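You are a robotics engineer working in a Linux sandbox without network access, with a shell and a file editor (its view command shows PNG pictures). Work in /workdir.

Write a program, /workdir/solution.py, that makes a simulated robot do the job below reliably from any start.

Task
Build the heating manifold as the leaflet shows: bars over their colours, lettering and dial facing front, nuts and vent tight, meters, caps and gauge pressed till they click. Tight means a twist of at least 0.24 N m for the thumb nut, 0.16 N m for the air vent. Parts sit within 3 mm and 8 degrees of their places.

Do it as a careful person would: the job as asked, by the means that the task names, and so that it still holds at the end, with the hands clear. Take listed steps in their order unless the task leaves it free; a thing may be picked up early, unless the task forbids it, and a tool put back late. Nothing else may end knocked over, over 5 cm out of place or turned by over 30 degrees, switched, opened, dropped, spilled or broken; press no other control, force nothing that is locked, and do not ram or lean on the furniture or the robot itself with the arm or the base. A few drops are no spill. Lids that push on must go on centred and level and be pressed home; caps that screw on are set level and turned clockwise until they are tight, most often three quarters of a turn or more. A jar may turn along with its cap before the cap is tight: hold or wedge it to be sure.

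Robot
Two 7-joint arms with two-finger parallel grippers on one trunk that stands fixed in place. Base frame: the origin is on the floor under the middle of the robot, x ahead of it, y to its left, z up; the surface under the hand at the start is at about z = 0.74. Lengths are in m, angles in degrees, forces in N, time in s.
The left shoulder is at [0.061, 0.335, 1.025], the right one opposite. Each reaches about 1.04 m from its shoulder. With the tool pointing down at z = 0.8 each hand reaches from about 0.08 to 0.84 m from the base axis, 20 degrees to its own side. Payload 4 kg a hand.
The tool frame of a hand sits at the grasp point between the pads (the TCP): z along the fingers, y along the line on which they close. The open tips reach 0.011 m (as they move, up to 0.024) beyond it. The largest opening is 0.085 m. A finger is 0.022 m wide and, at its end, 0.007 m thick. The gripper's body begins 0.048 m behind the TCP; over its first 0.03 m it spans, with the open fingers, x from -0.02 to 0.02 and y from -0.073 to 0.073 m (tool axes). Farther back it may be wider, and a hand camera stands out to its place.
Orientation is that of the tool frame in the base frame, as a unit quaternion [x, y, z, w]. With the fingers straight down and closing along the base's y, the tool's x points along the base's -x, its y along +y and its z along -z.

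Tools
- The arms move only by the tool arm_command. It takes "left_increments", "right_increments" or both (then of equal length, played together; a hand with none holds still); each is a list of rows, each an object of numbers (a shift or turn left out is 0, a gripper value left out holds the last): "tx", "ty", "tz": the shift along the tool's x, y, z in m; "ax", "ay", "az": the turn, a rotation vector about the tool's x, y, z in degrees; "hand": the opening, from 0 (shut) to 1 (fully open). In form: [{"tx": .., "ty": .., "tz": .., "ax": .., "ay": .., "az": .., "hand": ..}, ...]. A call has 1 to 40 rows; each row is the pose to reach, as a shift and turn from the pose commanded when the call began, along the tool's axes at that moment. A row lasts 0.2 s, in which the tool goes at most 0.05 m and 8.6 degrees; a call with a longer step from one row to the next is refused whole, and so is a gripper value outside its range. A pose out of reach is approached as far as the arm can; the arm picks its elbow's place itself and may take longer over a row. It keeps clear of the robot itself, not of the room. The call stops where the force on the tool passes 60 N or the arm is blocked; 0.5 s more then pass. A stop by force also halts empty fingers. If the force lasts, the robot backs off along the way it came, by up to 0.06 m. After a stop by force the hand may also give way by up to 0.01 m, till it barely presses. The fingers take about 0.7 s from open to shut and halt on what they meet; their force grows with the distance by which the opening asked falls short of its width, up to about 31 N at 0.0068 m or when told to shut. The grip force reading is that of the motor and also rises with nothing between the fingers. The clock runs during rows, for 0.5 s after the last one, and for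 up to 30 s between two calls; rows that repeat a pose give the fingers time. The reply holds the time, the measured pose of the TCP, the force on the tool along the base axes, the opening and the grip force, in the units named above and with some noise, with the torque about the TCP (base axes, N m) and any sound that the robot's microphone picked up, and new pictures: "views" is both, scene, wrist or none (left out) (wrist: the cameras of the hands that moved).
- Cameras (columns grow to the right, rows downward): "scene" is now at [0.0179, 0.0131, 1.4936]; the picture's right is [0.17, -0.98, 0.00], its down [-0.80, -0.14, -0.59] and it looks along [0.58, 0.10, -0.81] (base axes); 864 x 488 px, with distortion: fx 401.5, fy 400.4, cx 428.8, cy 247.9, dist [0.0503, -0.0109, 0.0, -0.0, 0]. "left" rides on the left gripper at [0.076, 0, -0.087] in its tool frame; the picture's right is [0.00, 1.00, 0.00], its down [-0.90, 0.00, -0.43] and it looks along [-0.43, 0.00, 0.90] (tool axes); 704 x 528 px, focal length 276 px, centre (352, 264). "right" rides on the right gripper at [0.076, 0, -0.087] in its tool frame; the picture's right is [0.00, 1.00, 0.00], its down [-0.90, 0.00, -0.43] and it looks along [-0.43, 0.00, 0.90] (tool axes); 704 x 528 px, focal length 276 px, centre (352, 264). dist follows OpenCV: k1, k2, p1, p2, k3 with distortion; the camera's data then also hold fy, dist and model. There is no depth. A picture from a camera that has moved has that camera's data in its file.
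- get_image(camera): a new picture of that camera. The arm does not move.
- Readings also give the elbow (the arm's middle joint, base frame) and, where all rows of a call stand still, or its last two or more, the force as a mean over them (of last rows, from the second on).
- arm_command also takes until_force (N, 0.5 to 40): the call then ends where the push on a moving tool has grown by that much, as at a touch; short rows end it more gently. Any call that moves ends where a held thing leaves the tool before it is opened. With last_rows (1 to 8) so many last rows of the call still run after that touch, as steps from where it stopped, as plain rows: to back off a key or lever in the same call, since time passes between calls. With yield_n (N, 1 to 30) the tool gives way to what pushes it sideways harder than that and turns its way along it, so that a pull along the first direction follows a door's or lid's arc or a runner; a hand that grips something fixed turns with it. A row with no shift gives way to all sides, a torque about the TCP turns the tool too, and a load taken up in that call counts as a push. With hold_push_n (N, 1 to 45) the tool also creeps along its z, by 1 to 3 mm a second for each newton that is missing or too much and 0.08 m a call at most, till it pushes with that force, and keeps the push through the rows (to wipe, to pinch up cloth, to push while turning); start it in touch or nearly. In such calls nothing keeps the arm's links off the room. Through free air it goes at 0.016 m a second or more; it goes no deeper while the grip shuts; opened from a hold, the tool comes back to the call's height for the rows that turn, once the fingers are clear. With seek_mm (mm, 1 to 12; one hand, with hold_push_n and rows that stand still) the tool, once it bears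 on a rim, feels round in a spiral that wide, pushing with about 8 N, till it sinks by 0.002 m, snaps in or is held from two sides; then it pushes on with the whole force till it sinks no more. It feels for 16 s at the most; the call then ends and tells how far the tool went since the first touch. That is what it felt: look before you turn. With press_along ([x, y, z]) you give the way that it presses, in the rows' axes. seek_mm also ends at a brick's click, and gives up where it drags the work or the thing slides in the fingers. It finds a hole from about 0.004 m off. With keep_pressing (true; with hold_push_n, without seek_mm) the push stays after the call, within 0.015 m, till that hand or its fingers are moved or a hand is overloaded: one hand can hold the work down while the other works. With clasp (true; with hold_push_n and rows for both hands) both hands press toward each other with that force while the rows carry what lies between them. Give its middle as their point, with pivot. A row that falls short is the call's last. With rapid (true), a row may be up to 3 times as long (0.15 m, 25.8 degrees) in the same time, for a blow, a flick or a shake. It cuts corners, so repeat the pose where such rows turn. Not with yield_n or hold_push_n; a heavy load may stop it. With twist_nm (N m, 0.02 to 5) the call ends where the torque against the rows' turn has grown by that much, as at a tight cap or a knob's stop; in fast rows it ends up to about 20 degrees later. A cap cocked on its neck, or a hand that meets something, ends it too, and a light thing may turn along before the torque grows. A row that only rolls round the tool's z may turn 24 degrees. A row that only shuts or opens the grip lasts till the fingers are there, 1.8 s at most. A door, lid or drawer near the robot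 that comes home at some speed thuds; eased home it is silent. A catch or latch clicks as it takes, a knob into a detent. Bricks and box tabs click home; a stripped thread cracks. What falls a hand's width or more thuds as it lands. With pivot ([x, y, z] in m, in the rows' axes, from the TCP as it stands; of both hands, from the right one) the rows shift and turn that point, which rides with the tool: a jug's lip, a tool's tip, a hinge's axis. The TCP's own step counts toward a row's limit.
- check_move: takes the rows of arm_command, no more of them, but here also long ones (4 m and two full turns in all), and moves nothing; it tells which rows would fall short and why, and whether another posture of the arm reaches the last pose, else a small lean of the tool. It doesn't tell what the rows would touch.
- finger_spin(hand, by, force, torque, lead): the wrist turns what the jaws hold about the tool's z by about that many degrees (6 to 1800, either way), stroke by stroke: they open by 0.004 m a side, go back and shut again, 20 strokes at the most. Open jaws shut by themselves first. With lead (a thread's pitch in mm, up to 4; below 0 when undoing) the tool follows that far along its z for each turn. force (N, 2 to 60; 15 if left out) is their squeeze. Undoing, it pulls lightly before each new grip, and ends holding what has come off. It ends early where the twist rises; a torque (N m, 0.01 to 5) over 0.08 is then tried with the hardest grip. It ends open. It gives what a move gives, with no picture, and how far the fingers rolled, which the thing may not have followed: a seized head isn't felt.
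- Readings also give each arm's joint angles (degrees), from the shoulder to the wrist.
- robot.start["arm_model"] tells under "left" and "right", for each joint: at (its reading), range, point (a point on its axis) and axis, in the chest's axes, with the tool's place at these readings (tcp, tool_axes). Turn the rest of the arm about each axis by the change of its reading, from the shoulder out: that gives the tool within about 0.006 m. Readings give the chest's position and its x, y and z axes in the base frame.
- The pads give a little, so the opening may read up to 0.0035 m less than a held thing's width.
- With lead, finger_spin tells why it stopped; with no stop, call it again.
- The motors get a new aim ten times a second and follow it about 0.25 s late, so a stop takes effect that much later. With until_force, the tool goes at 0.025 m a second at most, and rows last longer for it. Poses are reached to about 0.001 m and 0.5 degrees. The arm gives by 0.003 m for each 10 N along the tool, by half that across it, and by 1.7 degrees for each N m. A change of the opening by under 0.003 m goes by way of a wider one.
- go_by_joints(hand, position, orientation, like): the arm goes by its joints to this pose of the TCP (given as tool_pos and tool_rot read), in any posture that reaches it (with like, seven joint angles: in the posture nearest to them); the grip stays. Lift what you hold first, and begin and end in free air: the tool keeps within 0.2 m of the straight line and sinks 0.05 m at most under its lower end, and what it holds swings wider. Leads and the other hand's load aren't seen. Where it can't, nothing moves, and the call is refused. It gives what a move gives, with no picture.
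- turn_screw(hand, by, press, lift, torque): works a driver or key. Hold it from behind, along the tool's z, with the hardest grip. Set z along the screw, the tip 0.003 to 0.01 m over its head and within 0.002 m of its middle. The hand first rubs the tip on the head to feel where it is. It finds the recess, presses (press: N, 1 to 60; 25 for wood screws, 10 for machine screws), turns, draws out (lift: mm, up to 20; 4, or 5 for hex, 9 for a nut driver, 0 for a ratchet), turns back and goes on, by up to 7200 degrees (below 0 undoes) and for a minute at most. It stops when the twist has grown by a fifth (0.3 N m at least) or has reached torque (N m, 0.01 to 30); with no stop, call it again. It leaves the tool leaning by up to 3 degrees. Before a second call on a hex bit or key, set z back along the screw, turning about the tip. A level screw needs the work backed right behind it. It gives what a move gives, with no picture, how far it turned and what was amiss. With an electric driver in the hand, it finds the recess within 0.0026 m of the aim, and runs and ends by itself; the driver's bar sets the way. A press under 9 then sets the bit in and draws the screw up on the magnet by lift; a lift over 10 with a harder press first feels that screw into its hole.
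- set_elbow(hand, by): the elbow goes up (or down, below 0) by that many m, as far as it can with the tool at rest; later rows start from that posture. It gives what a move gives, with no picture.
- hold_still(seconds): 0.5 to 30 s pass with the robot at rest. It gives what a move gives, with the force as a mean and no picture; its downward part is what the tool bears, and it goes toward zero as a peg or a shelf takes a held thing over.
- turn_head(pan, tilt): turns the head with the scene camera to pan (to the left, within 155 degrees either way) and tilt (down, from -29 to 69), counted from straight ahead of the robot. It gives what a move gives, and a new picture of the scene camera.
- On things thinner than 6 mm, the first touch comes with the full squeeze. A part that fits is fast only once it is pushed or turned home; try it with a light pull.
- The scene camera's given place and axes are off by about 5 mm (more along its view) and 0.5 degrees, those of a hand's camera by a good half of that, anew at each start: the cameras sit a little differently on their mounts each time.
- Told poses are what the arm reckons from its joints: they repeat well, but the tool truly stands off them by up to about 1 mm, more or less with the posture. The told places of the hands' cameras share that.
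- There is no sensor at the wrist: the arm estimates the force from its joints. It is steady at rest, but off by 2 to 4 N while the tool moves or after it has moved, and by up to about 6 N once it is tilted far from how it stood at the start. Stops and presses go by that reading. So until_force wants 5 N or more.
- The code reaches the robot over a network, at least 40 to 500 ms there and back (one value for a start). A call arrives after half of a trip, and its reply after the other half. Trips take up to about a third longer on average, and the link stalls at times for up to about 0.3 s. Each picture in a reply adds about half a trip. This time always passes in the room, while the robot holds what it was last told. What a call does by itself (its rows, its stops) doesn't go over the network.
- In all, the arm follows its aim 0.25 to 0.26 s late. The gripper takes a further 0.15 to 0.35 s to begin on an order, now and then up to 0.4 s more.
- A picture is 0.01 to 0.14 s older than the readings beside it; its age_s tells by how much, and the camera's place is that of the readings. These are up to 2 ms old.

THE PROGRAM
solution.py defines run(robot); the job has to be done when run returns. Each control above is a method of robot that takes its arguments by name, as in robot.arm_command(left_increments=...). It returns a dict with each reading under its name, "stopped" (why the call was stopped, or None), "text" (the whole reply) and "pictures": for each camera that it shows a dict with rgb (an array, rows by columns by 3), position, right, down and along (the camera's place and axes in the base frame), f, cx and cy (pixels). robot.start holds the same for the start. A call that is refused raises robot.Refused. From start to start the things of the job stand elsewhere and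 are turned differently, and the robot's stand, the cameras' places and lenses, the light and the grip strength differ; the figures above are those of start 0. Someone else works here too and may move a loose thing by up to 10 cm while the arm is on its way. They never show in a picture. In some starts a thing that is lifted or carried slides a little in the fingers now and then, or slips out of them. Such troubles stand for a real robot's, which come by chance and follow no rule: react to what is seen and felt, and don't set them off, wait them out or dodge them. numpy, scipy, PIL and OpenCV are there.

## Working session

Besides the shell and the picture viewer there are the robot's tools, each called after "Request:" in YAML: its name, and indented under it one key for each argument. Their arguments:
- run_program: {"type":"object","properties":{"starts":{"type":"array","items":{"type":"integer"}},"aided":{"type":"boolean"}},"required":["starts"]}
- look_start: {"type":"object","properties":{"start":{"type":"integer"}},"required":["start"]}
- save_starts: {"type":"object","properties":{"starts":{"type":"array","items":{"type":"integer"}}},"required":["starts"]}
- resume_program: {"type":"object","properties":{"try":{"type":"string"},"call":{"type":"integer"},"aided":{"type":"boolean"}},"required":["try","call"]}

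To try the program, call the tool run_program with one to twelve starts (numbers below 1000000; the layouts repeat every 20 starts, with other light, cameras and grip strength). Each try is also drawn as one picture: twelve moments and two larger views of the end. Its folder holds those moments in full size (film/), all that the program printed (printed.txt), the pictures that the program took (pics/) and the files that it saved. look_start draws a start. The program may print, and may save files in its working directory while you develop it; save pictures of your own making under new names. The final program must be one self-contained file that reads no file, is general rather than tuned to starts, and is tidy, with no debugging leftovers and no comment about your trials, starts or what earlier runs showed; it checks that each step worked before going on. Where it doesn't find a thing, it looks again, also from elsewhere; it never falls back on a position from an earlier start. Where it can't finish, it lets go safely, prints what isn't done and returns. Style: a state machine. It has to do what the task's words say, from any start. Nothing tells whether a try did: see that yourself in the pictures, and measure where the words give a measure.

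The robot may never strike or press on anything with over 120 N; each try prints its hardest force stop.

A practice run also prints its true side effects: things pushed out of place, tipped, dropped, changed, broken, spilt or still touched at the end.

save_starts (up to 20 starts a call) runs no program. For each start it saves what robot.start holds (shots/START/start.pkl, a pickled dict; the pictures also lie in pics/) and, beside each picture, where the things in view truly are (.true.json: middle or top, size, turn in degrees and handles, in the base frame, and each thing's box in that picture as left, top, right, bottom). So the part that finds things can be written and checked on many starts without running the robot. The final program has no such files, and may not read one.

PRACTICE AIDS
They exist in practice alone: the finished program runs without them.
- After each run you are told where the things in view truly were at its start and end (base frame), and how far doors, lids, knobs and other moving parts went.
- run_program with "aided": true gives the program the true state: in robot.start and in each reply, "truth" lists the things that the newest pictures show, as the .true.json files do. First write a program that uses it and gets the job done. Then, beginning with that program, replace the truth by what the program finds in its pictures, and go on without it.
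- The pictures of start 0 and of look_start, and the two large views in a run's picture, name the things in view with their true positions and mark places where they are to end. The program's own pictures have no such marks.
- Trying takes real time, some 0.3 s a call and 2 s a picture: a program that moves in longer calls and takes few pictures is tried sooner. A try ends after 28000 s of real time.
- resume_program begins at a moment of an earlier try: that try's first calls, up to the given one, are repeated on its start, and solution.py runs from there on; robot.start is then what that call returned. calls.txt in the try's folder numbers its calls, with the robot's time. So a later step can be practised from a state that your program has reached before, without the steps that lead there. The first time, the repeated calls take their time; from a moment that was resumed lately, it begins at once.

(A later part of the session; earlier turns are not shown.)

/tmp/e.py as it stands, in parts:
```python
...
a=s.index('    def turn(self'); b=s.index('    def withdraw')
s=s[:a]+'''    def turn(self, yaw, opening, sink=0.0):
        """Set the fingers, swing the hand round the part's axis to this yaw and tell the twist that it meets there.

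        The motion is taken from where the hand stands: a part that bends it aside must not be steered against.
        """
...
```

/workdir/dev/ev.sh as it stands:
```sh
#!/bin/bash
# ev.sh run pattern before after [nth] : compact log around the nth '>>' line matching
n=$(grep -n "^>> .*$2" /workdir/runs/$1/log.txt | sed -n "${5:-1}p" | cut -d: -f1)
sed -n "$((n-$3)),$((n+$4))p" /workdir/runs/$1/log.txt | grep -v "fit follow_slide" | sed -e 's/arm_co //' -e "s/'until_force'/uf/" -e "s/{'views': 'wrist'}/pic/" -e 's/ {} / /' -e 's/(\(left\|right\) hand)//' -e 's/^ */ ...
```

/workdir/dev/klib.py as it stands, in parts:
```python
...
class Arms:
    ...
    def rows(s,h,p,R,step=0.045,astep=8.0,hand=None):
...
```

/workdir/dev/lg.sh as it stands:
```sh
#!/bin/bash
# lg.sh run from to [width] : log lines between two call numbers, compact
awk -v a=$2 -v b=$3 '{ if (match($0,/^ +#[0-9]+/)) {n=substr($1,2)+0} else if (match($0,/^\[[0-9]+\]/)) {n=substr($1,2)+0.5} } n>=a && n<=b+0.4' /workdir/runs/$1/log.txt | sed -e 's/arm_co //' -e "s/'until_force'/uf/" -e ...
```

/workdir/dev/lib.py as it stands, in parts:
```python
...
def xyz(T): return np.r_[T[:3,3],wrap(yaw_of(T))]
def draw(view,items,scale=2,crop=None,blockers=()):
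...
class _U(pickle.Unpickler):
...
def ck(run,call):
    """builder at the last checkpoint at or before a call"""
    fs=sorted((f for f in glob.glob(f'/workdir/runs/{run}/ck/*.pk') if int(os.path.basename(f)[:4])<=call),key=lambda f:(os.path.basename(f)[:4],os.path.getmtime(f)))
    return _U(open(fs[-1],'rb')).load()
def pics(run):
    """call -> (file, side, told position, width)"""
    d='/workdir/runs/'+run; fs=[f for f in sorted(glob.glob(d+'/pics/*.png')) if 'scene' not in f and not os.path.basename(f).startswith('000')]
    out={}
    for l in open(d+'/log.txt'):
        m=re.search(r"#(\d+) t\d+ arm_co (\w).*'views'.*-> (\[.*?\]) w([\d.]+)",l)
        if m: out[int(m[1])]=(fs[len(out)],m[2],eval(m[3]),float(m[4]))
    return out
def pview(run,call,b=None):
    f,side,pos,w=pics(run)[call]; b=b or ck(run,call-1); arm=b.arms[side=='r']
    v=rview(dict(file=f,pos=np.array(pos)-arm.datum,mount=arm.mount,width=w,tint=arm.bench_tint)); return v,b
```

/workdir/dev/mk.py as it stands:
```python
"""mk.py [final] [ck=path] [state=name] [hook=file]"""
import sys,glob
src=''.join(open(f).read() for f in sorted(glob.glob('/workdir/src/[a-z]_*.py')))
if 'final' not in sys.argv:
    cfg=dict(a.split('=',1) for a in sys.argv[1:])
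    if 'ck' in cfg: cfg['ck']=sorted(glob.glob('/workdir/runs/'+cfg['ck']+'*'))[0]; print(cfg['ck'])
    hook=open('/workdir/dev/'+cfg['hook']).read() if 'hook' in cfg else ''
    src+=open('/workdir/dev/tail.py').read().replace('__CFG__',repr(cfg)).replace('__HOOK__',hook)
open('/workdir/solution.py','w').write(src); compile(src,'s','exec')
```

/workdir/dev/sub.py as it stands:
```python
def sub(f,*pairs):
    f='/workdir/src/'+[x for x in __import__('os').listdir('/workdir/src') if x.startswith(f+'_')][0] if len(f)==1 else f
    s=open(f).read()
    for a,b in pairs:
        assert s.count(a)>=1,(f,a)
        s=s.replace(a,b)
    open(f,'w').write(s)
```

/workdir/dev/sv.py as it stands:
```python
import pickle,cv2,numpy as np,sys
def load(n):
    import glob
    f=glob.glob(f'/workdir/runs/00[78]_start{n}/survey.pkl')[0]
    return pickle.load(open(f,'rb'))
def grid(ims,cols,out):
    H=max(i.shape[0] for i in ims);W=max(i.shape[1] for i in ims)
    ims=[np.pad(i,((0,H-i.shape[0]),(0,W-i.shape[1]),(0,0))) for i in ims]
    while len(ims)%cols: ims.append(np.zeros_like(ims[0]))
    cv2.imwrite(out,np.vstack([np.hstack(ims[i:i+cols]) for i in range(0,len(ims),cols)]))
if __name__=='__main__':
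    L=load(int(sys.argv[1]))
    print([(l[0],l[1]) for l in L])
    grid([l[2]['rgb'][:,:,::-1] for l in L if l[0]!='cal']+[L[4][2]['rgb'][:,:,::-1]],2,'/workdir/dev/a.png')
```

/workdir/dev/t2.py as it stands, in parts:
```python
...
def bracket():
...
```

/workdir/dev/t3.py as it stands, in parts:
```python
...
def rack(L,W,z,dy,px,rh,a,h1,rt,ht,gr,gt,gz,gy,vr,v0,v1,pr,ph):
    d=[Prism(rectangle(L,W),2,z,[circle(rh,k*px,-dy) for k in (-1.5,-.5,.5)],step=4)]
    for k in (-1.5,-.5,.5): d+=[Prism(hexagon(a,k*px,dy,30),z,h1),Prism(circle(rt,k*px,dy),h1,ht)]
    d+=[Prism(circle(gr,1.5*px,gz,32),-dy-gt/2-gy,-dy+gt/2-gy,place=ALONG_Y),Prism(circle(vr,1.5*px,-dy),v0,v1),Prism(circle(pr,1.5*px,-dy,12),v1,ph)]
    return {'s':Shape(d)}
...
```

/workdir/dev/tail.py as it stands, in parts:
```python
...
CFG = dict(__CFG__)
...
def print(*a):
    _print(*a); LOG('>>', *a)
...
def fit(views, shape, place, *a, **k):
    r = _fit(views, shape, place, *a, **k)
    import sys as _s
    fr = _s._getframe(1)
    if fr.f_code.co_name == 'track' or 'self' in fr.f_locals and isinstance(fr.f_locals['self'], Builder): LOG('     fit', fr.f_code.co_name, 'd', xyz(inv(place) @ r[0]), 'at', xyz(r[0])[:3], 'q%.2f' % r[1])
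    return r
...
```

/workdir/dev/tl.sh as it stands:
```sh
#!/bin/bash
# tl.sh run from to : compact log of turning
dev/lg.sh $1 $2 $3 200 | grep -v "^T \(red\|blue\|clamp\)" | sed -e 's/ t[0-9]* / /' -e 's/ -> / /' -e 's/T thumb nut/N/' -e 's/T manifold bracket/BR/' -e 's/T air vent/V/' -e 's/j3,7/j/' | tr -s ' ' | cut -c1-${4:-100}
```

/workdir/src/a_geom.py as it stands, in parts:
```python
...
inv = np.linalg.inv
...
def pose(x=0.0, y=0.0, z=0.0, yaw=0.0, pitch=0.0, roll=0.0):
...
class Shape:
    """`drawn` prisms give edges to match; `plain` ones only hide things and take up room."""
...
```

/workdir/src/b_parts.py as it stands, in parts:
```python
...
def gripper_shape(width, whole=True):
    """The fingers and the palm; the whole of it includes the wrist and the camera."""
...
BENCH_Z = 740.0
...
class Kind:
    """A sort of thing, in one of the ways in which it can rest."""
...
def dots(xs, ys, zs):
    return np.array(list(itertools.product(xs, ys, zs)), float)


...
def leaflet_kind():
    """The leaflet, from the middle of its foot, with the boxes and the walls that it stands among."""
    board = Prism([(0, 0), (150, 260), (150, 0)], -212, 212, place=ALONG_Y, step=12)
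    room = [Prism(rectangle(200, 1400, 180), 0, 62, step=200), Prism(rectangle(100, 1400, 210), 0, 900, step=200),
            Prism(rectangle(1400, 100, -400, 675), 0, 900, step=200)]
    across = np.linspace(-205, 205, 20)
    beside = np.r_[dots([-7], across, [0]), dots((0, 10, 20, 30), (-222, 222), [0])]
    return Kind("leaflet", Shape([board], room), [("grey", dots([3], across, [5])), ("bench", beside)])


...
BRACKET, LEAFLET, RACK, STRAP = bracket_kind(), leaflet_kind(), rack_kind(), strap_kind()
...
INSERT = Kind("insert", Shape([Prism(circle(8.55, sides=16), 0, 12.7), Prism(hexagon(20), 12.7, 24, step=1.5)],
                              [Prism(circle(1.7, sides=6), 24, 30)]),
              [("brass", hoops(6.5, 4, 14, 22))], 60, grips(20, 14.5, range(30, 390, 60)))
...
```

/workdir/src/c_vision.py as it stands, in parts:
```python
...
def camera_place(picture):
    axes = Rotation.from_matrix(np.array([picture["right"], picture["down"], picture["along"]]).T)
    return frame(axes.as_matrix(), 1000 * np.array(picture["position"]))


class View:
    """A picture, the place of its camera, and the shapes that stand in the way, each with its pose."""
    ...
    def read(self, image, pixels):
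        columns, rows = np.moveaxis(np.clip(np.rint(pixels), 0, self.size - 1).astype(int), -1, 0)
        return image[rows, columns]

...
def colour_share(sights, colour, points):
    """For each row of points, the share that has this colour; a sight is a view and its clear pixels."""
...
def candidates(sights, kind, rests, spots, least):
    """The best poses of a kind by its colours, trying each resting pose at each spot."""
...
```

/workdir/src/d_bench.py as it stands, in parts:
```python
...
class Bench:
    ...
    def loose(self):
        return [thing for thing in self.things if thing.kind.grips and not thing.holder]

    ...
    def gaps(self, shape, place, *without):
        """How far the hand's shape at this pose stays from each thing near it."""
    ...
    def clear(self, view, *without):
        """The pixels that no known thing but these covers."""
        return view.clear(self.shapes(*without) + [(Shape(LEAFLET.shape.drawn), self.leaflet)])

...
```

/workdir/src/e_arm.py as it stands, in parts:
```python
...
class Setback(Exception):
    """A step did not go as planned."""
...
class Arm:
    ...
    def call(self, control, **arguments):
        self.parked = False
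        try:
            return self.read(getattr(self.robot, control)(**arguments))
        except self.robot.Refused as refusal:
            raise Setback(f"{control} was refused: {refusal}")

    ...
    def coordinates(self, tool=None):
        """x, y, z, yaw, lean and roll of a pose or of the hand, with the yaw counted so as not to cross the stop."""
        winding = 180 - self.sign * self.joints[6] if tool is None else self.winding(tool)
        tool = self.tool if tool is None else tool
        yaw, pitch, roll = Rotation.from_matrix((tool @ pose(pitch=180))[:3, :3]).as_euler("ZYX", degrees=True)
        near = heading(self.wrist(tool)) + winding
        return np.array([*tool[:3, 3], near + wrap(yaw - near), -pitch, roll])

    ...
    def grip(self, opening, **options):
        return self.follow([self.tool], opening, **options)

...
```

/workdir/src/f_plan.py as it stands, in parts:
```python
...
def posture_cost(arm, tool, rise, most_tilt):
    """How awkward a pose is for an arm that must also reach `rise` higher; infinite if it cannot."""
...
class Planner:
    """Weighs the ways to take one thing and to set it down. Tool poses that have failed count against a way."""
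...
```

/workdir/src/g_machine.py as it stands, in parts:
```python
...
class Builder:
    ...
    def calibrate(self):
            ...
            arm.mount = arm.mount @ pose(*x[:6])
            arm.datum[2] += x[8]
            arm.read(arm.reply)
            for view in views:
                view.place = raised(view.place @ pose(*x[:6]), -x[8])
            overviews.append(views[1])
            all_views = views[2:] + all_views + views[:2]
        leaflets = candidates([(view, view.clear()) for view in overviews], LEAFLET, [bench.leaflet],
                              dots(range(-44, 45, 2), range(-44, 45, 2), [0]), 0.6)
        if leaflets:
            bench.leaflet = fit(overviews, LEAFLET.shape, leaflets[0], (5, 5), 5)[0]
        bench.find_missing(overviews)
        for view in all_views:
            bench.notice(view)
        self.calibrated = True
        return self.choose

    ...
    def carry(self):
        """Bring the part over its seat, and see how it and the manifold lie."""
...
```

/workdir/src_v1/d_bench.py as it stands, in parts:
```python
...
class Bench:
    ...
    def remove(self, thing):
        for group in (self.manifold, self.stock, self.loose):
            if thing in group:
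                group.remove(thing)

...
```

```bash
cd /workdir; cat dev/t17.py; dev/ev.sh 018_start119 "no insert can" 22 2
```

```text
exec(open('/workdir/dev/lib.py').read())
for s in (100,101,102,103,104,105,107,110,112,114):
    for f in sorted(glob.glob(f'/workdir/runs/014_start{s}/ck/*regrip*'))[:3]:
        B=_U(open(f,'rb')).load(); t=time.time()
        if B.job.twist:
            p=Planner(B.bench,B.arms,B.job.thing,[]).to_turn()
            print(s,B.job.name,p and (p.arm.side,int(p.swing),round(180-tilt_of(p.grip.place)),p.arm.within_reach(p.goal@p.grip.place)[1]),round(time.time()-t,1),end=' | ')
    print()
B=ck('014_start102',170); p=B.plan_move([t for t in B.bench.loose() if t.kind is INSERT][0],B.arms); print(p.arm.side,p.result,p.arm.coordinates(p.thing.place@p.grip.place))
#260 t626 r n4 [827.1,-407.8,802.3] w20.1 F[-0.1,-0.5,0] g41   
[260] carry insert 2
T valve insert [487,-63,863,-83,0]
#261 t631 r n18 pic [484.9,-65,888.8] w20.1 F[0.4,-0.9,-2.5] g42   
fit carry d [0.4,0.3,-0.2,0,0] at [513.4,-73.7,781.1] q0.82
[261] seat insert 2
T valve insert [488,-63,844,-83,0]
#262 t632 r n3 [484.9,-65.2,869.9] w20.1 F[0.9,-0.5,-0.1] g42   
T valve insert [487,-63,828,-83,0]
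#263 t634 r n9 {uf: 8} [484.5,-65.1,854.2] w20.1 F[-1.1,-1,6] g42   
[263] release insert 2
#264 t636 r n1 [484.3,-65.2,854.2] w32.7 F[0.5,0.3,0.7] g0   
#265 t637 r n4 [481.8,-66.9,870.6] w32.7 F[0.7,-0.5,-3.3] g0   
#266 t639 r n4 [481.2,-67.8,884.9] w32.7 F[-0.3,-0.9,-3] g0   
#267 t640 r n1 pic [481.4,-67.6,884.9] w85.2 F[-0.3,0.1,-1.6] g0   
[267] inspect insert 2
match insert [0.2,-0.3,1,1.6]
[267] choose insert 2
>> insert 3: no insert can be taken hold of
[267] recover insert 3
#268 t641 r n2 [482.1,-66.9,900.2] w85.2 F[-0.2,-0.9,-2.8] g0   
```

```bash
cd /workdir; cat > dev/t18.py <<'E'
exec(open('/workdir/dev/lib.py').read())
B=ck('018_start119',267); b=B.bench
print(xyz(b.leaflet),xyz(b.rack.place))
for t in b.loose(): print(t.kind.name,xyz(t.place))
t=[t for t in b.loose() if t.kind is INSERT][0]
P=Planner(b,B.arms,t,[]); arm=B.arms[1]
for g in t.kind.grips:
    tool=t.place@g.place; c=arm.coordinates(tool); pc=posture_cost(arm,tool,15,8)
    if pc<np.inf: print('yaw %.0f lean %.0f'%(c[3],c[4]),round(pc,1),b.gaps(gripper_shape(g.opening),tool,t).round(0))
v,_=pview('018_start119',257); cv2.imwrite('/tmp/a.png',v.rgb[:,:,::-1])
print(pics('018_start119').keys())
E
python3 dev/t18.py; ls shots/19/pics shots/119/pics 2>/dev/null
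```

```text
[ 785.68 -136.04  740.      0.  ] [ 695.54 -427.01  740.    -92.3 ]
cap [ 541.52 -501.55  740.      0.  ]
cap [ 585.4  -302.86  740.     -0.  ]
collar [ 578.74 -642.15  740.     -0.  ]
cap [ 527.99 -306.23  740.      0.  ]
collar [ 451.35 -403.99  740.      0.  ]
collar [ 337.72 -423.36  740.      0.  ]
insert [ 837.35 -356.92  740.     -2.61]
yaw 27 lean 30 4.8 [-20.  34.  25.   3.  15.  34.  66.  92.]
yaw 147 lean -10 19.1 [-33.  38.  54.  39.  68.]
yaw 147 lean -20 0.6 [-32.  37.  43.  31.  63. 104.]
yaw 147 lean -30 1.5 [-27.  34.  31.  25.  67. 109. 146. 131.]
yaw 207 lean -10 16.6 [-32.  38.  47.  56.  81.]
yaw 207 lean -20 0.6 [-20.  37.  35.  45.  66.  85.]
yaw 207 lean -30 1.4 [-20.  34.  25.  32.  51.  76. 107. 131.]
yaw 327 lean 20 5.4 [-32.  37.  24.  31.  63. 104.]
yaw 327 lean 30 4.6 [-27.  33.  18.  25.  67. 109. 146.  87.]
shots/19/pics:
000_left.json
000_left.png
000_left.true.json
000_right.json
000_right.png
000_right.true.json
000_scene.json
000_scene.png
000_scene.true.jsonTraceback (most recent call last):
  File "/workdir/dev/t18.py", line 10, in <module>
    v,_=pview('018_start119',257); cv2.imwrite('/tmp/a.png',v.rgb[:,:,::-1])
        ~~~~~^^^^^^^^^^^^^^^^^^^^
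  File "<string>", line 49, in pview
KeyError: 257
```

```bash
cd /workdir; python3 - <<'E'
exec(open('/workdir/dev/lib.py').read())
p=pics('018_start119'); ks=[k for k in p if 235<k<262 or k>268]; print([(k,p[k][2]) for k in ks])
ims=[cv2.imread(p[k][0]) for k in ks if p[k][2][0]>700][:2]
cv2.imwrite('/tmp/a.png',np.hstack(ims))
t=json.load(open('shots/19/pics/000_scene.true.json')); t=t['things'] if isinstance(t,dict) else t
for x in t: print(x['name'],x.get('centre'),x.get('size'),x.get('yaw'))
E
```

```text
[(238, [610.5, -166.7, 879.5]), (239, [702.4, -124.5, 820.3]), (245, [441.8, -44.1, 887.7]), (252, [441.2, -43.8, 886.2]), (254, [823.8, -407.4, 867.3]), (255, [821.1, -408.1, 868.9]), (261, [484.9, -65.0, 888.8]), (269, [482.0, -67.0, 899.8]), (271, [481.9, -67.1, 915.1]), (273, [481.6, -67.3, 930.1])]
manifold bracket [0.496, -0.115, 0.789] [0.3, 0.164, 0.098] -23.0
red manifold bar [0.735, 0.218, 0.78] [0.312, 0.041, 0.064] -87.0
blue manifold bar [0.663, 0.214, 0.78] [0.312, 0.041, 0.064] -87.0
clamp strap [0.407, 0.173, 0.748] [0.02, 0.136, 0.016] -175.0
clamp strap [0.54, 0.129, 0.748] [0.02, 0.136, 0.016] 11.0
red lock collar [0.337, -0.423, 0.752] [0.034, 0.034, 0.024] 175.0
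valve insert [0.702, -0.125, 0.755] [0.023, 0.02, 0.03] 83.0
red lock collar [0.578, -0.643, 0.752] [0.034, 0.034, 0.024] -3.0
valve insert [0.837, -0.357, 0.755] [0.023, 0.02, 0.03] 148.0
red lock collar [0.451, -0.404, 0.752] [0.034, 0.034, 0.024] -114.0
valve insert [0.831, -0.407, 0.755] [0.023, 0.02, 0.03] -112.0
thumb nut [0.523, 0.253, 0.749] [0.032, 0.032, 0.018] -114.0
thumb nut [0.588, 0.346, 0.749] [0.032, 0.032, 0.018] -88.0
flow meter [0.731, -0.338, 0.775] [0.025, 0.022, 0.061] -92.0
blue valve cap [0.528, -0.306, 0.759] [0.034, 0.034, 0.038] -89.0
flow meter [0.728, -0.398, 0.775] [0.025, 0.022, 0.061] -92.0
```

View /workdir/shots/19/pics/000_scene.png

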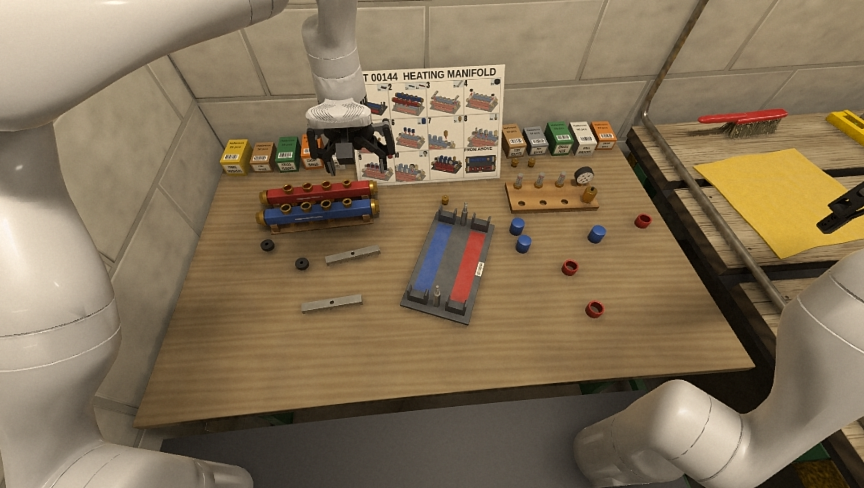

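```bash
cd /workdir; python3 - <<'E'
exec(open('/workdir/dev/lib.py').read())
for f in glob.glob('shots/19/pics/*.true.json')+glob.glob('shots/2/pics/*.true.json'):
    t=json.load(open(f)); t=t['things'] if isinstance(t,dict) else t
    for x in t:
        if 'leaf' in x['name'] or 'carton' in x['name']: print(f[6:8],x['name'],x.get('centre'),x.get('size'),x.get('yaw'))
v,b=pview('018_start119',255)
cv2.imwrite('/tmp/a.png',draw(v,[(LEAFLET.shape,b.bench.leaflet)],2)[:800])
E
```

```text
(no output)
```

View /tmp/a.png

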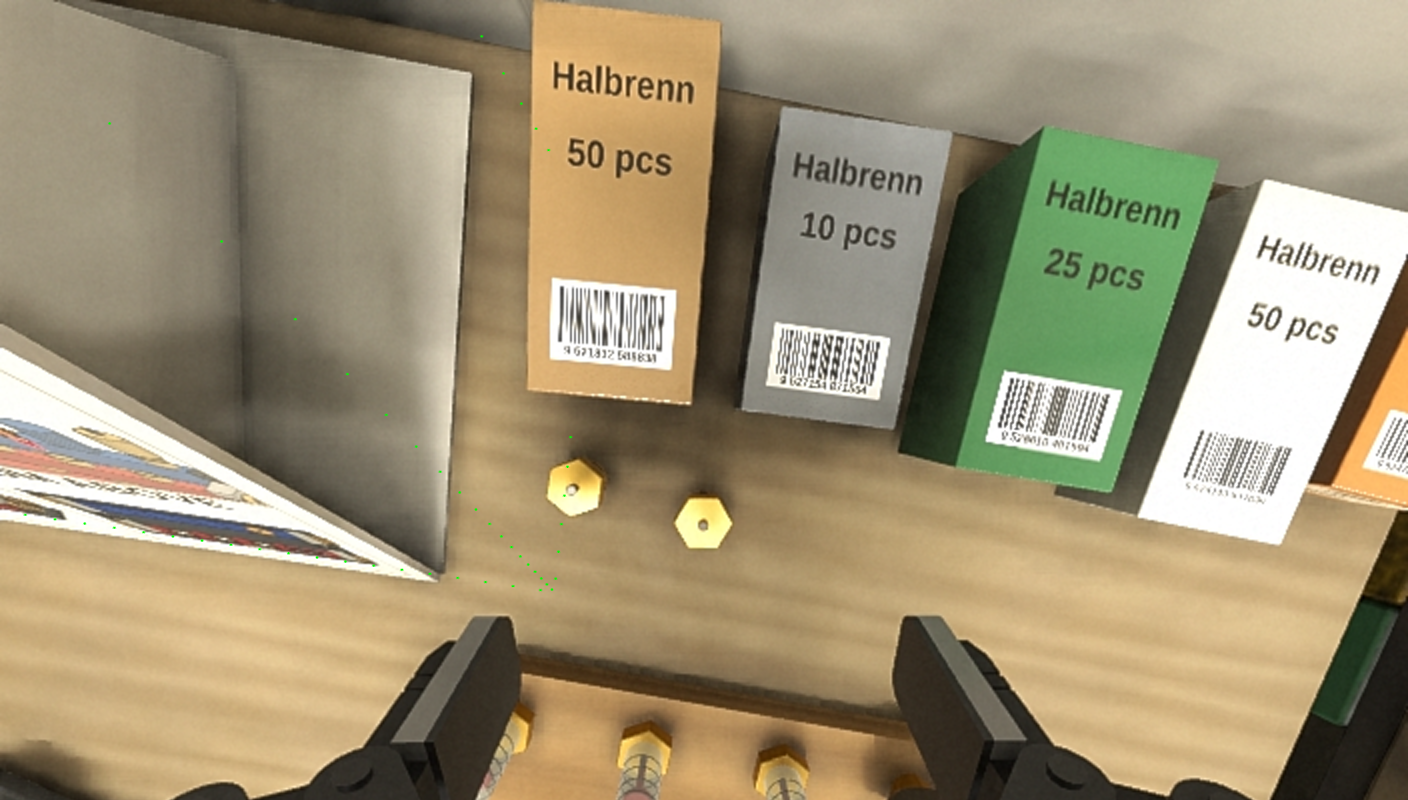

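```bash
cd /workdir; for r in runs/018_* runs/014_*; do echo $r $(grep -m1 -o "leaflet \[[^]]*\]" $r/log.txt | head -1) "|" $(grep -m1 "lacking" $r/log.txt | grep -o "leaflet \[[^]]*\]"); done
python3 - <<'E'
exec(open('/workdir/dev/lib.py').read())
p=pics('018_start119'); B=ck('018_start119',30); B0=ck('018_start119',4); print(xyz(B0.bench.leaflet),xyz(B.bench.leaflet))
ks=sorted(p); ims=[]
for k in (ks[1],ks[7]):
    v,_=pview('018_start119',k,B); ims.append(draw(v,[(LEAFLET.shape,B.bench.leaflet)],1))
cv2.imwrite('/tmp/a.png',np.hstack(ims))
E
```

```text
runs/018_start11 leaflet [787.9, 40.5] | leaflet [787.9, 40.5]
runs/018_start113 leaflet [834.8, 7.8] | leaflet [834.8, 7.8]
runs/018_start116 leaflet [847.3, 8.1] | leaflet [847.3, 8.1]
runs/018_start118 leaflet [785.5, 57.6] | leaflet [785.5, 57.6]
runs/018_start119 leaflet [785.7, -136.0] | leaflet [785.7, -136.0]
runs/018_start5 leaflet [796.3, 58.5] | leaflet [796.3, 58.5]
runs/018_start6 leaflet [790.4, 59.9] | leaflet [790.4, 59.9]
runs/018_start9 leaflet [793.5, 45.9] | leaflet [793.5, 45.9]
runs/014_start100 leaflet [791.8, 37.2] | leaflet [791.8, 37.2]
runs/014_start101 leaflet [835.5, 32.6] | leaflet [835.5, 32.6]
runs/014_start102 leaflet [835.6, -92.4] | leaflet [835.6, -92.4]
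runs/014_start103 leaflet [786.2, 7.2] | leaflet [786.2, 7.2]
runs/014_start104 leaflet [798.3, -53.4] | leaflet [798.3, -53.4]
runs/014_start105 leaflet [795.2, 59.2] | leaflet [795.2, 59.2]
runs/014_start107 leaflet [834.7, 13.3] | leaflet [834.7, 13.3]
runs/014_start110 leaflet [839.8, -51.7] | leaflet [839.8, -51.7]
runs/014_start112 leaflet [835.6, -44.9] | leaflet [835.6, -44.9]
runs/014_start114 leaflet [791.2, 40.8] | leaflet [791.2, 40.8]
[2000.    0.    0.    0.] [ 785.68 -136.04  740.      0.  ]
```

View /tmp/a.png

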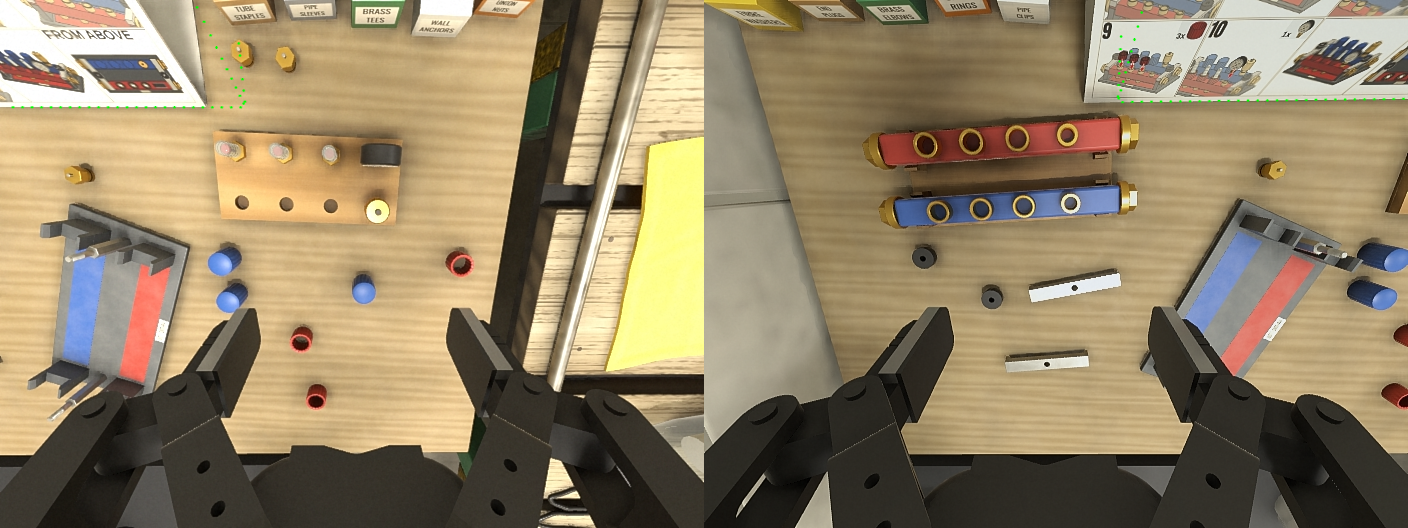

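```bash
cd /workdir; ls runs/018_start119/ck | head -4; ls runs/018_start119/pics | head -8; python3 - <<'E'
exec(open('/workdir/dev/lib.py').read())
p=pics('018_start119'); B=ck('018_start119',30); B0=ck('018_start119',5); print(xyz(B0.bench.leaflet),xyz(B.bench.leaflet))
ks=sorted(p); vs=[pview('018_start119',k,B)[0] for k in (ks[1],ks[7])]
sights=[(v,v.clear()) for v in vs]
for y in range(-140,-60,8):
    for x in (782,786):
        P=pose(x,y,740); print(x,y,[round(float(colour_share(sights,c,carry(P,pts))),2) for c,pts in LEAFLET.paint],end=' | ')
    print()
f=sorted(glob.glob('runs/018_start119/pics/*scene.png'))[-1]; pj=json.load(open(f[:-3]+'json')); pj['rgb']=cv2.imread(f)[:,:,::-1].copy()
v=View(pj,camera_place(pj)); v.rgb=pj['rgb']
m=v.rgb[:,:,::-1].copy(); m[v.colours['grey']]=(255,0,255); m[v.colours['bench']]//=2
cv2.imwrite('/tmp/a.png',np.hstack([draw(v,[(LEAFLET.shape,B0.bench.leaflet)],1)[:250,200:650],m[:250,200:650]]))
E
```

```text
0000_choose.pk
0000_survey.pk
0006_calibrate.pk
0023_choose.pk
000_left.json
000_left.png
000_right.json
000_right.png
000_scene.json
000_scene.png
008_scene.json
008_scene.png
[2000.    0.    0.    0.] [ 785.68 -136.04  740.      0.  ]
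782 -140 [0.9, 0.93] | 786 -140 [0.87, 0.9] | 
782 -132 [0.94, 0.93] | 786 -132 [0.94, 0.9] | 
782 -124 [0.94, 0.93] | 786 -124 [0.94, 0.9] | 
782 -116 [0.97, 0.93] | 786 -116 [0.94, 0.9] | 
782 -108 [0.97, 0.93] | 786 -108 [0.97, 0.9] | 
782 -100 [0.97, 1.0] | 786 -100 [0.97, 1.0] | 
782 -92 [1.0, 1.0] | 786 -92 [0.97, 1.0] | 
782 -84 [0.97, 1.0] | 786 -84 [0.97, 1.0] | 
782 -76 [0.97, 0.93] | 786 -76 [0.94, 0.93] | 
782 -68 [0.97, 0.93] | 786 -68 [0.97, 0.9] | 
```

View /tmp/a.png

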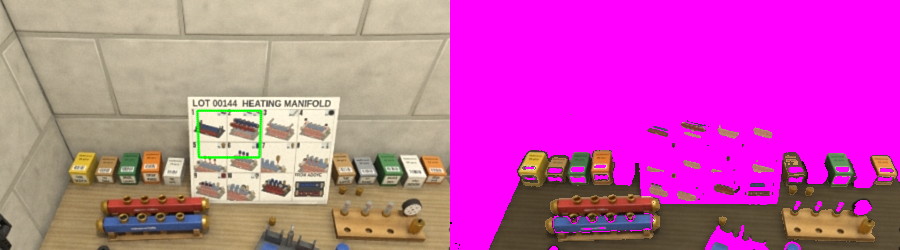

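```bash
cd /workdir; cat > /tmp/e.py <<'E'
exec(open('/workdir/dev/sub.py').read())
sub('b',('''    beside = np.r_[dots([-7], across, [0]), dots((0, 10, 20, 30), (-222, 222), [0])]
    return Kind("leaflet", Shape([board], room), [("grey", dots([3], across, [5])), ("bench", beside)])
''','''    paint = [("grey", dots([3], across, [5])), ("bench", dots([-7], across, [0])),
             ("grey", dots([3], (-207, -200, -190, 190, 200, 207), [5])), ("bench", dots((4, 14, 24), (-222, 222), [0]))]
    return Kind("leaflet", Shape([board], room), paint)
'''))
sub('g',('dots(range(-44, 45, 2), range(-44, 45, 2), [0]), 0.6)\n        if leaflets','dots(range(-44, 45, 2), range(-160, 161, 2), [0]), 0.6)\n        if leaflets'))
E
python3 /tmp/e.py; cat > dev/t19.py <<'E'
exec(open('/workdir/dev/lib.py').read())
for r in sorted(glob.glob('/workdir/runs/01[248]_*')):
    run=os.path.basename(r)
    try: B=ck(run,30)
    except Exception as e: continue
    p=pics(run); ks=sorted(p); vs=[pview(run,k,B)[0] for k in (ks[1],ks[7])]
    f=sorted(glob.glob(r+'/pics/*scene.png'))[-1]; pj=json.load(open(f[:-3]+'json')); pj['rgb']=cv2.imread(f)[:,:,::-1].copy()
    v=View(pj,camera_place(pj)); L=candidates([(v,v.clear())],LEAFLET,[pose()],dots(range(200,1000,6),range(-750,750,6),[BENCH_Z]),0.7)
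    L2=candidates([(v,v.clear()) for v in vs],LEAFLET,[L[0]],dots(range(-44,45,2),range(-160,161,2),[0]),0.6)
    P,q=fit(vs,LEAFLET.shape,L2[0],(5,5),5)
    old=_U(open(glob.glob(r+'/ck/*calibrate*')[0],'rb')).load().bench.leaflet
    print(run,'old',old[:2,3].round(),B.bench.leaflet[:2,3].round(),'new',L[0][:2,3].round(),L2[0][:2,3].round(),P[:2,3].round(),round(q,2))
E
python3 dev/t19.py
```

```text
014_start100 old [785.  51.] [792.  37.] new [785.  54.] [793.  40.] [795.  44.] 0.6
014_start101 old [838.  -6.] [836.  33.] new [840.  -5.] [836.  59.] [836.  57.] 0.77
014_start102 old [ 828. -112.] [836. -92.] new [ 830. -108.] [835. -90.] [836. -92.] 0.8
014_start103 old [797.   3.] [786.   7.] new [800.   0.] [786.   9.] [786.   7.] 0.8
014_start104 old [803. -62.] [798. -53.] new [803. -51.] [799. -50.] [798. -47.] 0.66
014_start105 old [791.  54.] [795.  59.] new [794.  54.] [796.  62.] [795.  64.] 0.61
014_start107 old [827. -24.] [835.  13.] new [828. -50.] [836.  65.] [835.  63.] 0.52
014_start110 old [851. -72.] [840. -52.] new [852. -66.] [840. -49.] [838. -51.] 0.49
014_start112 old [822. -46.] [836. -45.] new [822. -43.] [835. -41.] [836. -37.] 0.85
014_start114 old [776.  42.] [791.  41.] new [776.  42.] [790.  44.] [791.  46.] 0.82
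018_start11 old [786.  56.] [788.  41.] new [786.  56.] [788.  42.] [788.  41.] 0.58
018_start113 old [836. -12.] [835.   8.] new [830. -48.] [834.  11.] [835.  15.] 0.82
018_start116 old [848.  21.] [847.   8.] new [848.  18.] [847.  12.] [847.  14.] 0.69
018_start118 old [792.  67.] [785.  58.] new [790.  64.] [785.  60.] [785.  64.] 0.8
018_start119 old [ 784. -164.] [ 786. -136.] new [ 782. -165.] [786. -91.] [786. -93.] 0.81
018_start5 old [803.  54.] [796.  59.] new [803.  54.] [798.  60.] [796.  59.] 0.56
018_start6 old [776.  51.] [790.  60.] new [776.  54.] [792.  59.] [790.  60.] 0.68
018_start9 old [772.  32.] [793.  46.] new [776.  36.] [794.  43.] [796.  47.] 0.64
```

```bash
cd /workdir; for r in runs/01[2-8]_*; do grep -q "left the tool" $r/log.txt 2>/dev/null && { echo == $r; n=$(grep -n -m1 "left the tool" $r/log.txt | cut -d: -f1); sed -n "$((n-9)),$((n+9))p" $r/log.txt | grep -v "fit \|plan \|match" | sed -e 's/arm_co //' -e 's/ {} / /' -e 's/^ *//' -e 's/, /,/g' -e 's/ F\[.*ey[-0-9]*//' | cut -c1-100 | head -14; }; done 2>&1 | head -120
```

```text
== runs/012_start11
#55 t152 l n10 {'views': 'wrist'} -> [458.4,381.8,804.9] w85.1 F[-0.4,0.3,3.6] j3,7 6,-11   
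[55] grasp strap 2
#56 t154 l n2 -> [458.5,381.9,784.1] w33.9 F[-1.5,1.7,2.5] j3,7 5,-11   
#57 t155 l n4 {'until_force': 12} -> [459.2,382.2,767.1] w33.9 F[0.9,0.1,2.3] j3,7 4,-10   
#58 t157 l n1 {'views': 'wrist'} -> [459.3,382.5,767.1] w19.8 F[0.2,-0.4,2.8] j3,7 4,-10   
T clamp strap [454,395,750,-66,90]
#59 t158 l n4 -> [459.3,382.6,789.8] w0.0 F[-0.2,-1.6,3.1] j3,7 5,-10   
[59] carry strap 2
#60 t159 l n17 {'views': 'wrist'} -> [459.7,382.5,797.0] w0.0 F[0.2,0.3,2.2] j3,7 5,-10 @ 2 (left ha
>> setback: stopped in row 2 (left hand): the held thing left the tool; the commanded pose is now th
== runs/012_start5
[132] grasp cap 1
#133 t675 l n2 -> [511.9,-201.7,805.9] w48.0 F[-2.4,0.6,-0.6] j3,7 -10,-8   
#134 t677 l n6 {'until_force': 12} -> [511.6,-200.2,779.8] w48.0 F[-1.8,-2.5,1.0] j3,7 -10,-8   
#135 t678 l n1 {'views': 'wrist'} -> [511.8,-200.3,780.2] w34.1 F[-1.0,-1.8,1.4] j3,7 -10,-8   
T blue valve cap [511,-201,781,54,0]
#136 t680 l n4 -> [511.2,-200.8,801.8] w34.1 F[0.1,-1.6,-1.6] j3,7 -10,-8   
[136] carry cap 1
T blue valve cap [510,-210,759,56,0]
#137 t682 l n14 {'views': 'wrist'} -> [538.5,-122.3,908.0] w0.0 F[-0.8,2.0,0.4] j3,7 -10,-3 @ 8 (lef
>> setback: stopped in row 8 (left hand): the held thing left the tool; the commanded pose is now th
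== runs/012_start6
[157] approach cap 3
#158 t765 r n15 {'views': 'wrist'} -> [516.7,-334.7,824.5] w85.3 F[1.2,0.2,2.3] j3,7 -14,-10   
[158] grasp cap 3
#159 t766 r n2 -> [515.8,-336.0,803.2] w47.3 F[1.3,1.8,0.1] j3,7 -13,-11   
#160 t768 r n5 {'until_force': 12} -> [515.9,-335.5,778.8] w47.3 F[1.0,-0.4,1.5] j3,7 -13,-12   
#161 t770 r n1 {'views': 'wrist'} -> [515.7,-335.5,778.8] w33.3 F[1.0,0.0,0.3] j3,7 -13,-12   
#162 t771 r n4 -> [516.2,-335.1,800.1] w33.3 F[1.0,0.5,-0.1] j3,7 -14,-11   
[162] carry cap 3
#163 t774 r n17 {'views': 'wrist'} -> [599.3,-44.1,914.7] w0.0 F[-0.6,3.0,-0.2] j3,7 -26,6 @ 14 (rig
>> setback: stopped in row 14 (right hand): the held thing left the tool; the commanded pose is now 
== runs/013_start11
#189 t758 r n13 {'views': 'wrist'} -> [590.9,-261.9,824.0] w85.1   
[189] grasp cap 2
#190 t760 r n1 -> [590.8,-261.9,824.1] w47.4   
#191 t761 r n2 -> [590.3,-261.9,804.6] w47.4   
#192 t762 r n6 {'until_force': 12} -> [590.9,-262.5,779.2] w47.4   
#193 t764 r n1 -> [590.9,-263.0,779.4] w33.9   
#194 t765 r n4 -> [591.5,-263.1,801.6] w33.9   
[194] carry cap 2
#195 t768 r n13 {'views': 'wrist'} -> [608.9,5.2,891.1] w0.0 @ 12 (right hand): the held thing left 
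>> cap 2: stopped in row 12 (right hand): the held thing left the tool; the commanded pose is now th
[195] recover cap 2
#196 t769 r n1 -> [611.5,-0.2,891.7] w0.0   
#197 t770 r n2 -> [611.6,0.1,907.2] w0.0   
#198 t772 r n1 {'views': 'wrist'} -> [611.6,0.2,907.3] w85.1   
== runs/014_start112
[172] approach thumb nut 2
#173 t924 l n7 {'views': 'wrist'} -> [574.1,87.9,890.1] w84.7  {'stops so far': '1,the hardest at 60
[173] grasp thumb nut 2
#174 t925 l n1 -> [574.2,87.9,890.1] w44.7  {'stops so far': '1,the hardest at 60 N'} 
#175 t926 l n2 -> [574.4,88.3,868.9] w44.7  {'stops so far': '1,the hardest at 60 N'} 
#176 t928 l n5 {'until_force': 12} -> [573.5,87.3,851.3] w44.7  {'stops so far': '1,the hardest at 6
#177 t930 l n1 -> [574.2,88.0,851.6] w31.3  {'stops so far': '1,the hardest at 60 N'} 
#178 t932 l n4 -> [576.3,84.8,881.6] w0.0 @ 4 (left hand): the held thing left the tool {'stops so f
>> thumb nut 2: stopped in row 4 (left hand): the held thing left the tool; the commanded pose is no
[178] recover thumb nut 2
#179 t932 l n1 -> [576.3,85.2,880.4] w0.0  {'stops so far': '1,the hardest at 60 N'} 
#180 t934 l n3 -> [575.8,85.5,895.6] w0.0  {'stops so far': '1,the hardest at 60 N'} 
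#181 t936 l n1 {'views': 'wrist'} -> [575.8,85.4,895.4] w85.3  {'stops so far': '1,the hardest at 60
[181] choose thumb nut 2
== runs/018_start11
#66 t180 l n11 {'views': 'wrist'} -> [460.1,382.8,805.1] w85.1   
[66] grasp strap 2
#67 t183 l n1 -> [460.3,382.6,805.6] w33.3   
#68 t184 l n2 -> [458.3,381.7,784.2] w33.3   
#69 t185 l n5 {'until_force': 12} -> [459.6,382.0,767.6] w33.3   
#70 t187 l n1 -> [459.5,382.0,767.5] w19.8   
#71 t188 l n4 -> [459.8,382.5,789.5] w0.0   
[71] carry strap 2
#72 t189 l n14 {'views': 'wrist'} -> [459.5,380.6,789.5] w0.0 @ 1 (left hand): the held thing left t
>> strap 2: stopped in row 1 (left hand): the held thing left the tool; the commanded pose is now th
[72] recover strap 2
#73 t190 l n1 -> [460.0,382.6,789.2] w0.0   
#74 t191 l n4 -> [459.8,382.4,814.1] w0.0   
#75 t192 l n1 {'views': 'wrist'} -> [459.8,382.4,814.1] w85.1   
== runs/018_start119
[84] grasp strap 2
#85 t210 r n1 -> [542.1,128.5,803.0] w33.3   
#86 t211 r n2 -> [540.1,129.3,785.6] w33.3   
#87 t212 r n5 {'until_force': 12} -> [541.2,129.5,767.6] w33.3   
#88 t214 r n1 -> [540.5,129.7,766.3] w20.1   
T clamp strap [547,130,748,11,0]
#89 t215 r n4 -> [540.8,130.6,789.7] w0.0   
[89] carry strap 2
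#90 t216 r n10 {'views': 'wrist'} -> [542.2,128.0,791.7] w0.0 @ 2 (right hand): the held thing left 
>> strap 2: stopped in row 2 (right hand): the held thing left the tool; the commanded pose is now t
[90] recover strap 2
#91 t216 r n1 -> [540.3,128.5,789.9] w0.0   
#92 t218 r n4 -> [540.4,128.0,814.5] w0.0   
#93 t220 r n1 {'views': 'wrist'} -> [540.4,127.9,814.2] w85.2   
== runs/018_start9
T blue manifold bar [516,83,794,68,0]
T clamp strap [604,180,814,67,0]
T clamp strap [509,-49,814,-113,0]
T thumb nut [509,-50,832,-87,0]
#164 t408 r n5 -> [506.3,-49.7,846.5] w31.2   
#165 t411 r n7 -> [503.2,-54.2,860.3] w40.0   
T thumb nut [509,-50,832,-99,0]
#166 t414 r n5 -> [506.2,-55.1,860.5] w30.7   
T thumb nut [509,-50,832,-106,0]
#167 t415 r n5 -> [493.6,-76.8,833.4] w0.0 @ 5 (right hand): the held thing left the tool  
>> thumb nut 1: stopped in row 5 (right hand): the held thing left the tool; the commanded pose is n
[167] recover thumb nut 1
#168 t417 r n1 -> [493.6,-76.9,833.4] w40.0   
#169 t419 r n4 -> [494.6,-77.4,852.4] w40.0   
```

```bash
cd /workdir; cat > dev/h_drop.py <<'E'
import random
DROP = dict(done=set(), armed=None, searches=0, rng=None)
_carry0, _follow0, _search0, _choose1 = Builder.carry, Arm.follow, Builder.search, Builder.choose
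def carry_(self):
    if DROP['rng'] is None: DROP['rng'] = random.Random(int(self.bench.bracket.place[0, 3]) + int(CFG.get('seed', 0)))
    kinds = CFG.get('kinds')
    if self.job.name not in DROP['done'] and ('bar' not in self.job.name if not kinds else any(k in self.job.name for k in kinds.split(','))):
        DROP['done'].add(self.job.name); DROP['armed'] = self; DROP['searches'] = 0
    return _carry0(self)
def follow_(self, poses, opening=None, **options):
    b = DROP['armed']
    if b is None: return _follow0(self, poses, opening, **options)
    DROP['armed'] = None
    k = DROP['rng'].randrange(int(len(poses) * float(CFG.get('late', 0.25))), len(poses))
    poses = (poses + [poses[-1]] * 3)[:k + 3]; rows = []
    for i, tool in enumerate(poses[:40]):
        step = inv(self.tool) @ tool; turn = Rotation.from_matrix(step[:3, :3]).as_rotvec(degrees=True)
        rows.append(dict(zip(("tx", "ty", "tz", "ax", "ay", "az"), map(float, [*step[:3, 3] / 1000, *turn]))))
        if i >= k - 1: rows[-1]['hand'] = min(1.0, (b.plan.grip.width + 8) / 85)
    self.call("arm_command", **{self.side + "_increments": rows})
    self.grip(0)
    raise Setback('HOOK drop at %s' % np.round(poses[k][:3, 3]).tolist())
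def skip(self, why):
    print('HOOK skip', self.job.name, why); self.jobs.remove(self.job); self.tries, self.failed, self.spots, self.clues = 0, [], None, []
    DROP['searches'] = 0
def search_(self):
    DROP['searches'] += 1
    if DROP['searches'] > 7 and self.job.name in DROP['done']:
        skip(self, 'not found'); return self.choose
    return _search0(self)
def choose_(self):
    if self.job and self.job in self.jobs and self.tries >= 9: skip(self, 'tries')
    return _choose1(self)
Builder.carry, Arm.follow, Builder.search, Builder.choose = carry_, follow_, search_, choose_
E
python3 dev/mk.py hook=h_drop.py
```

```text
(no output)
```

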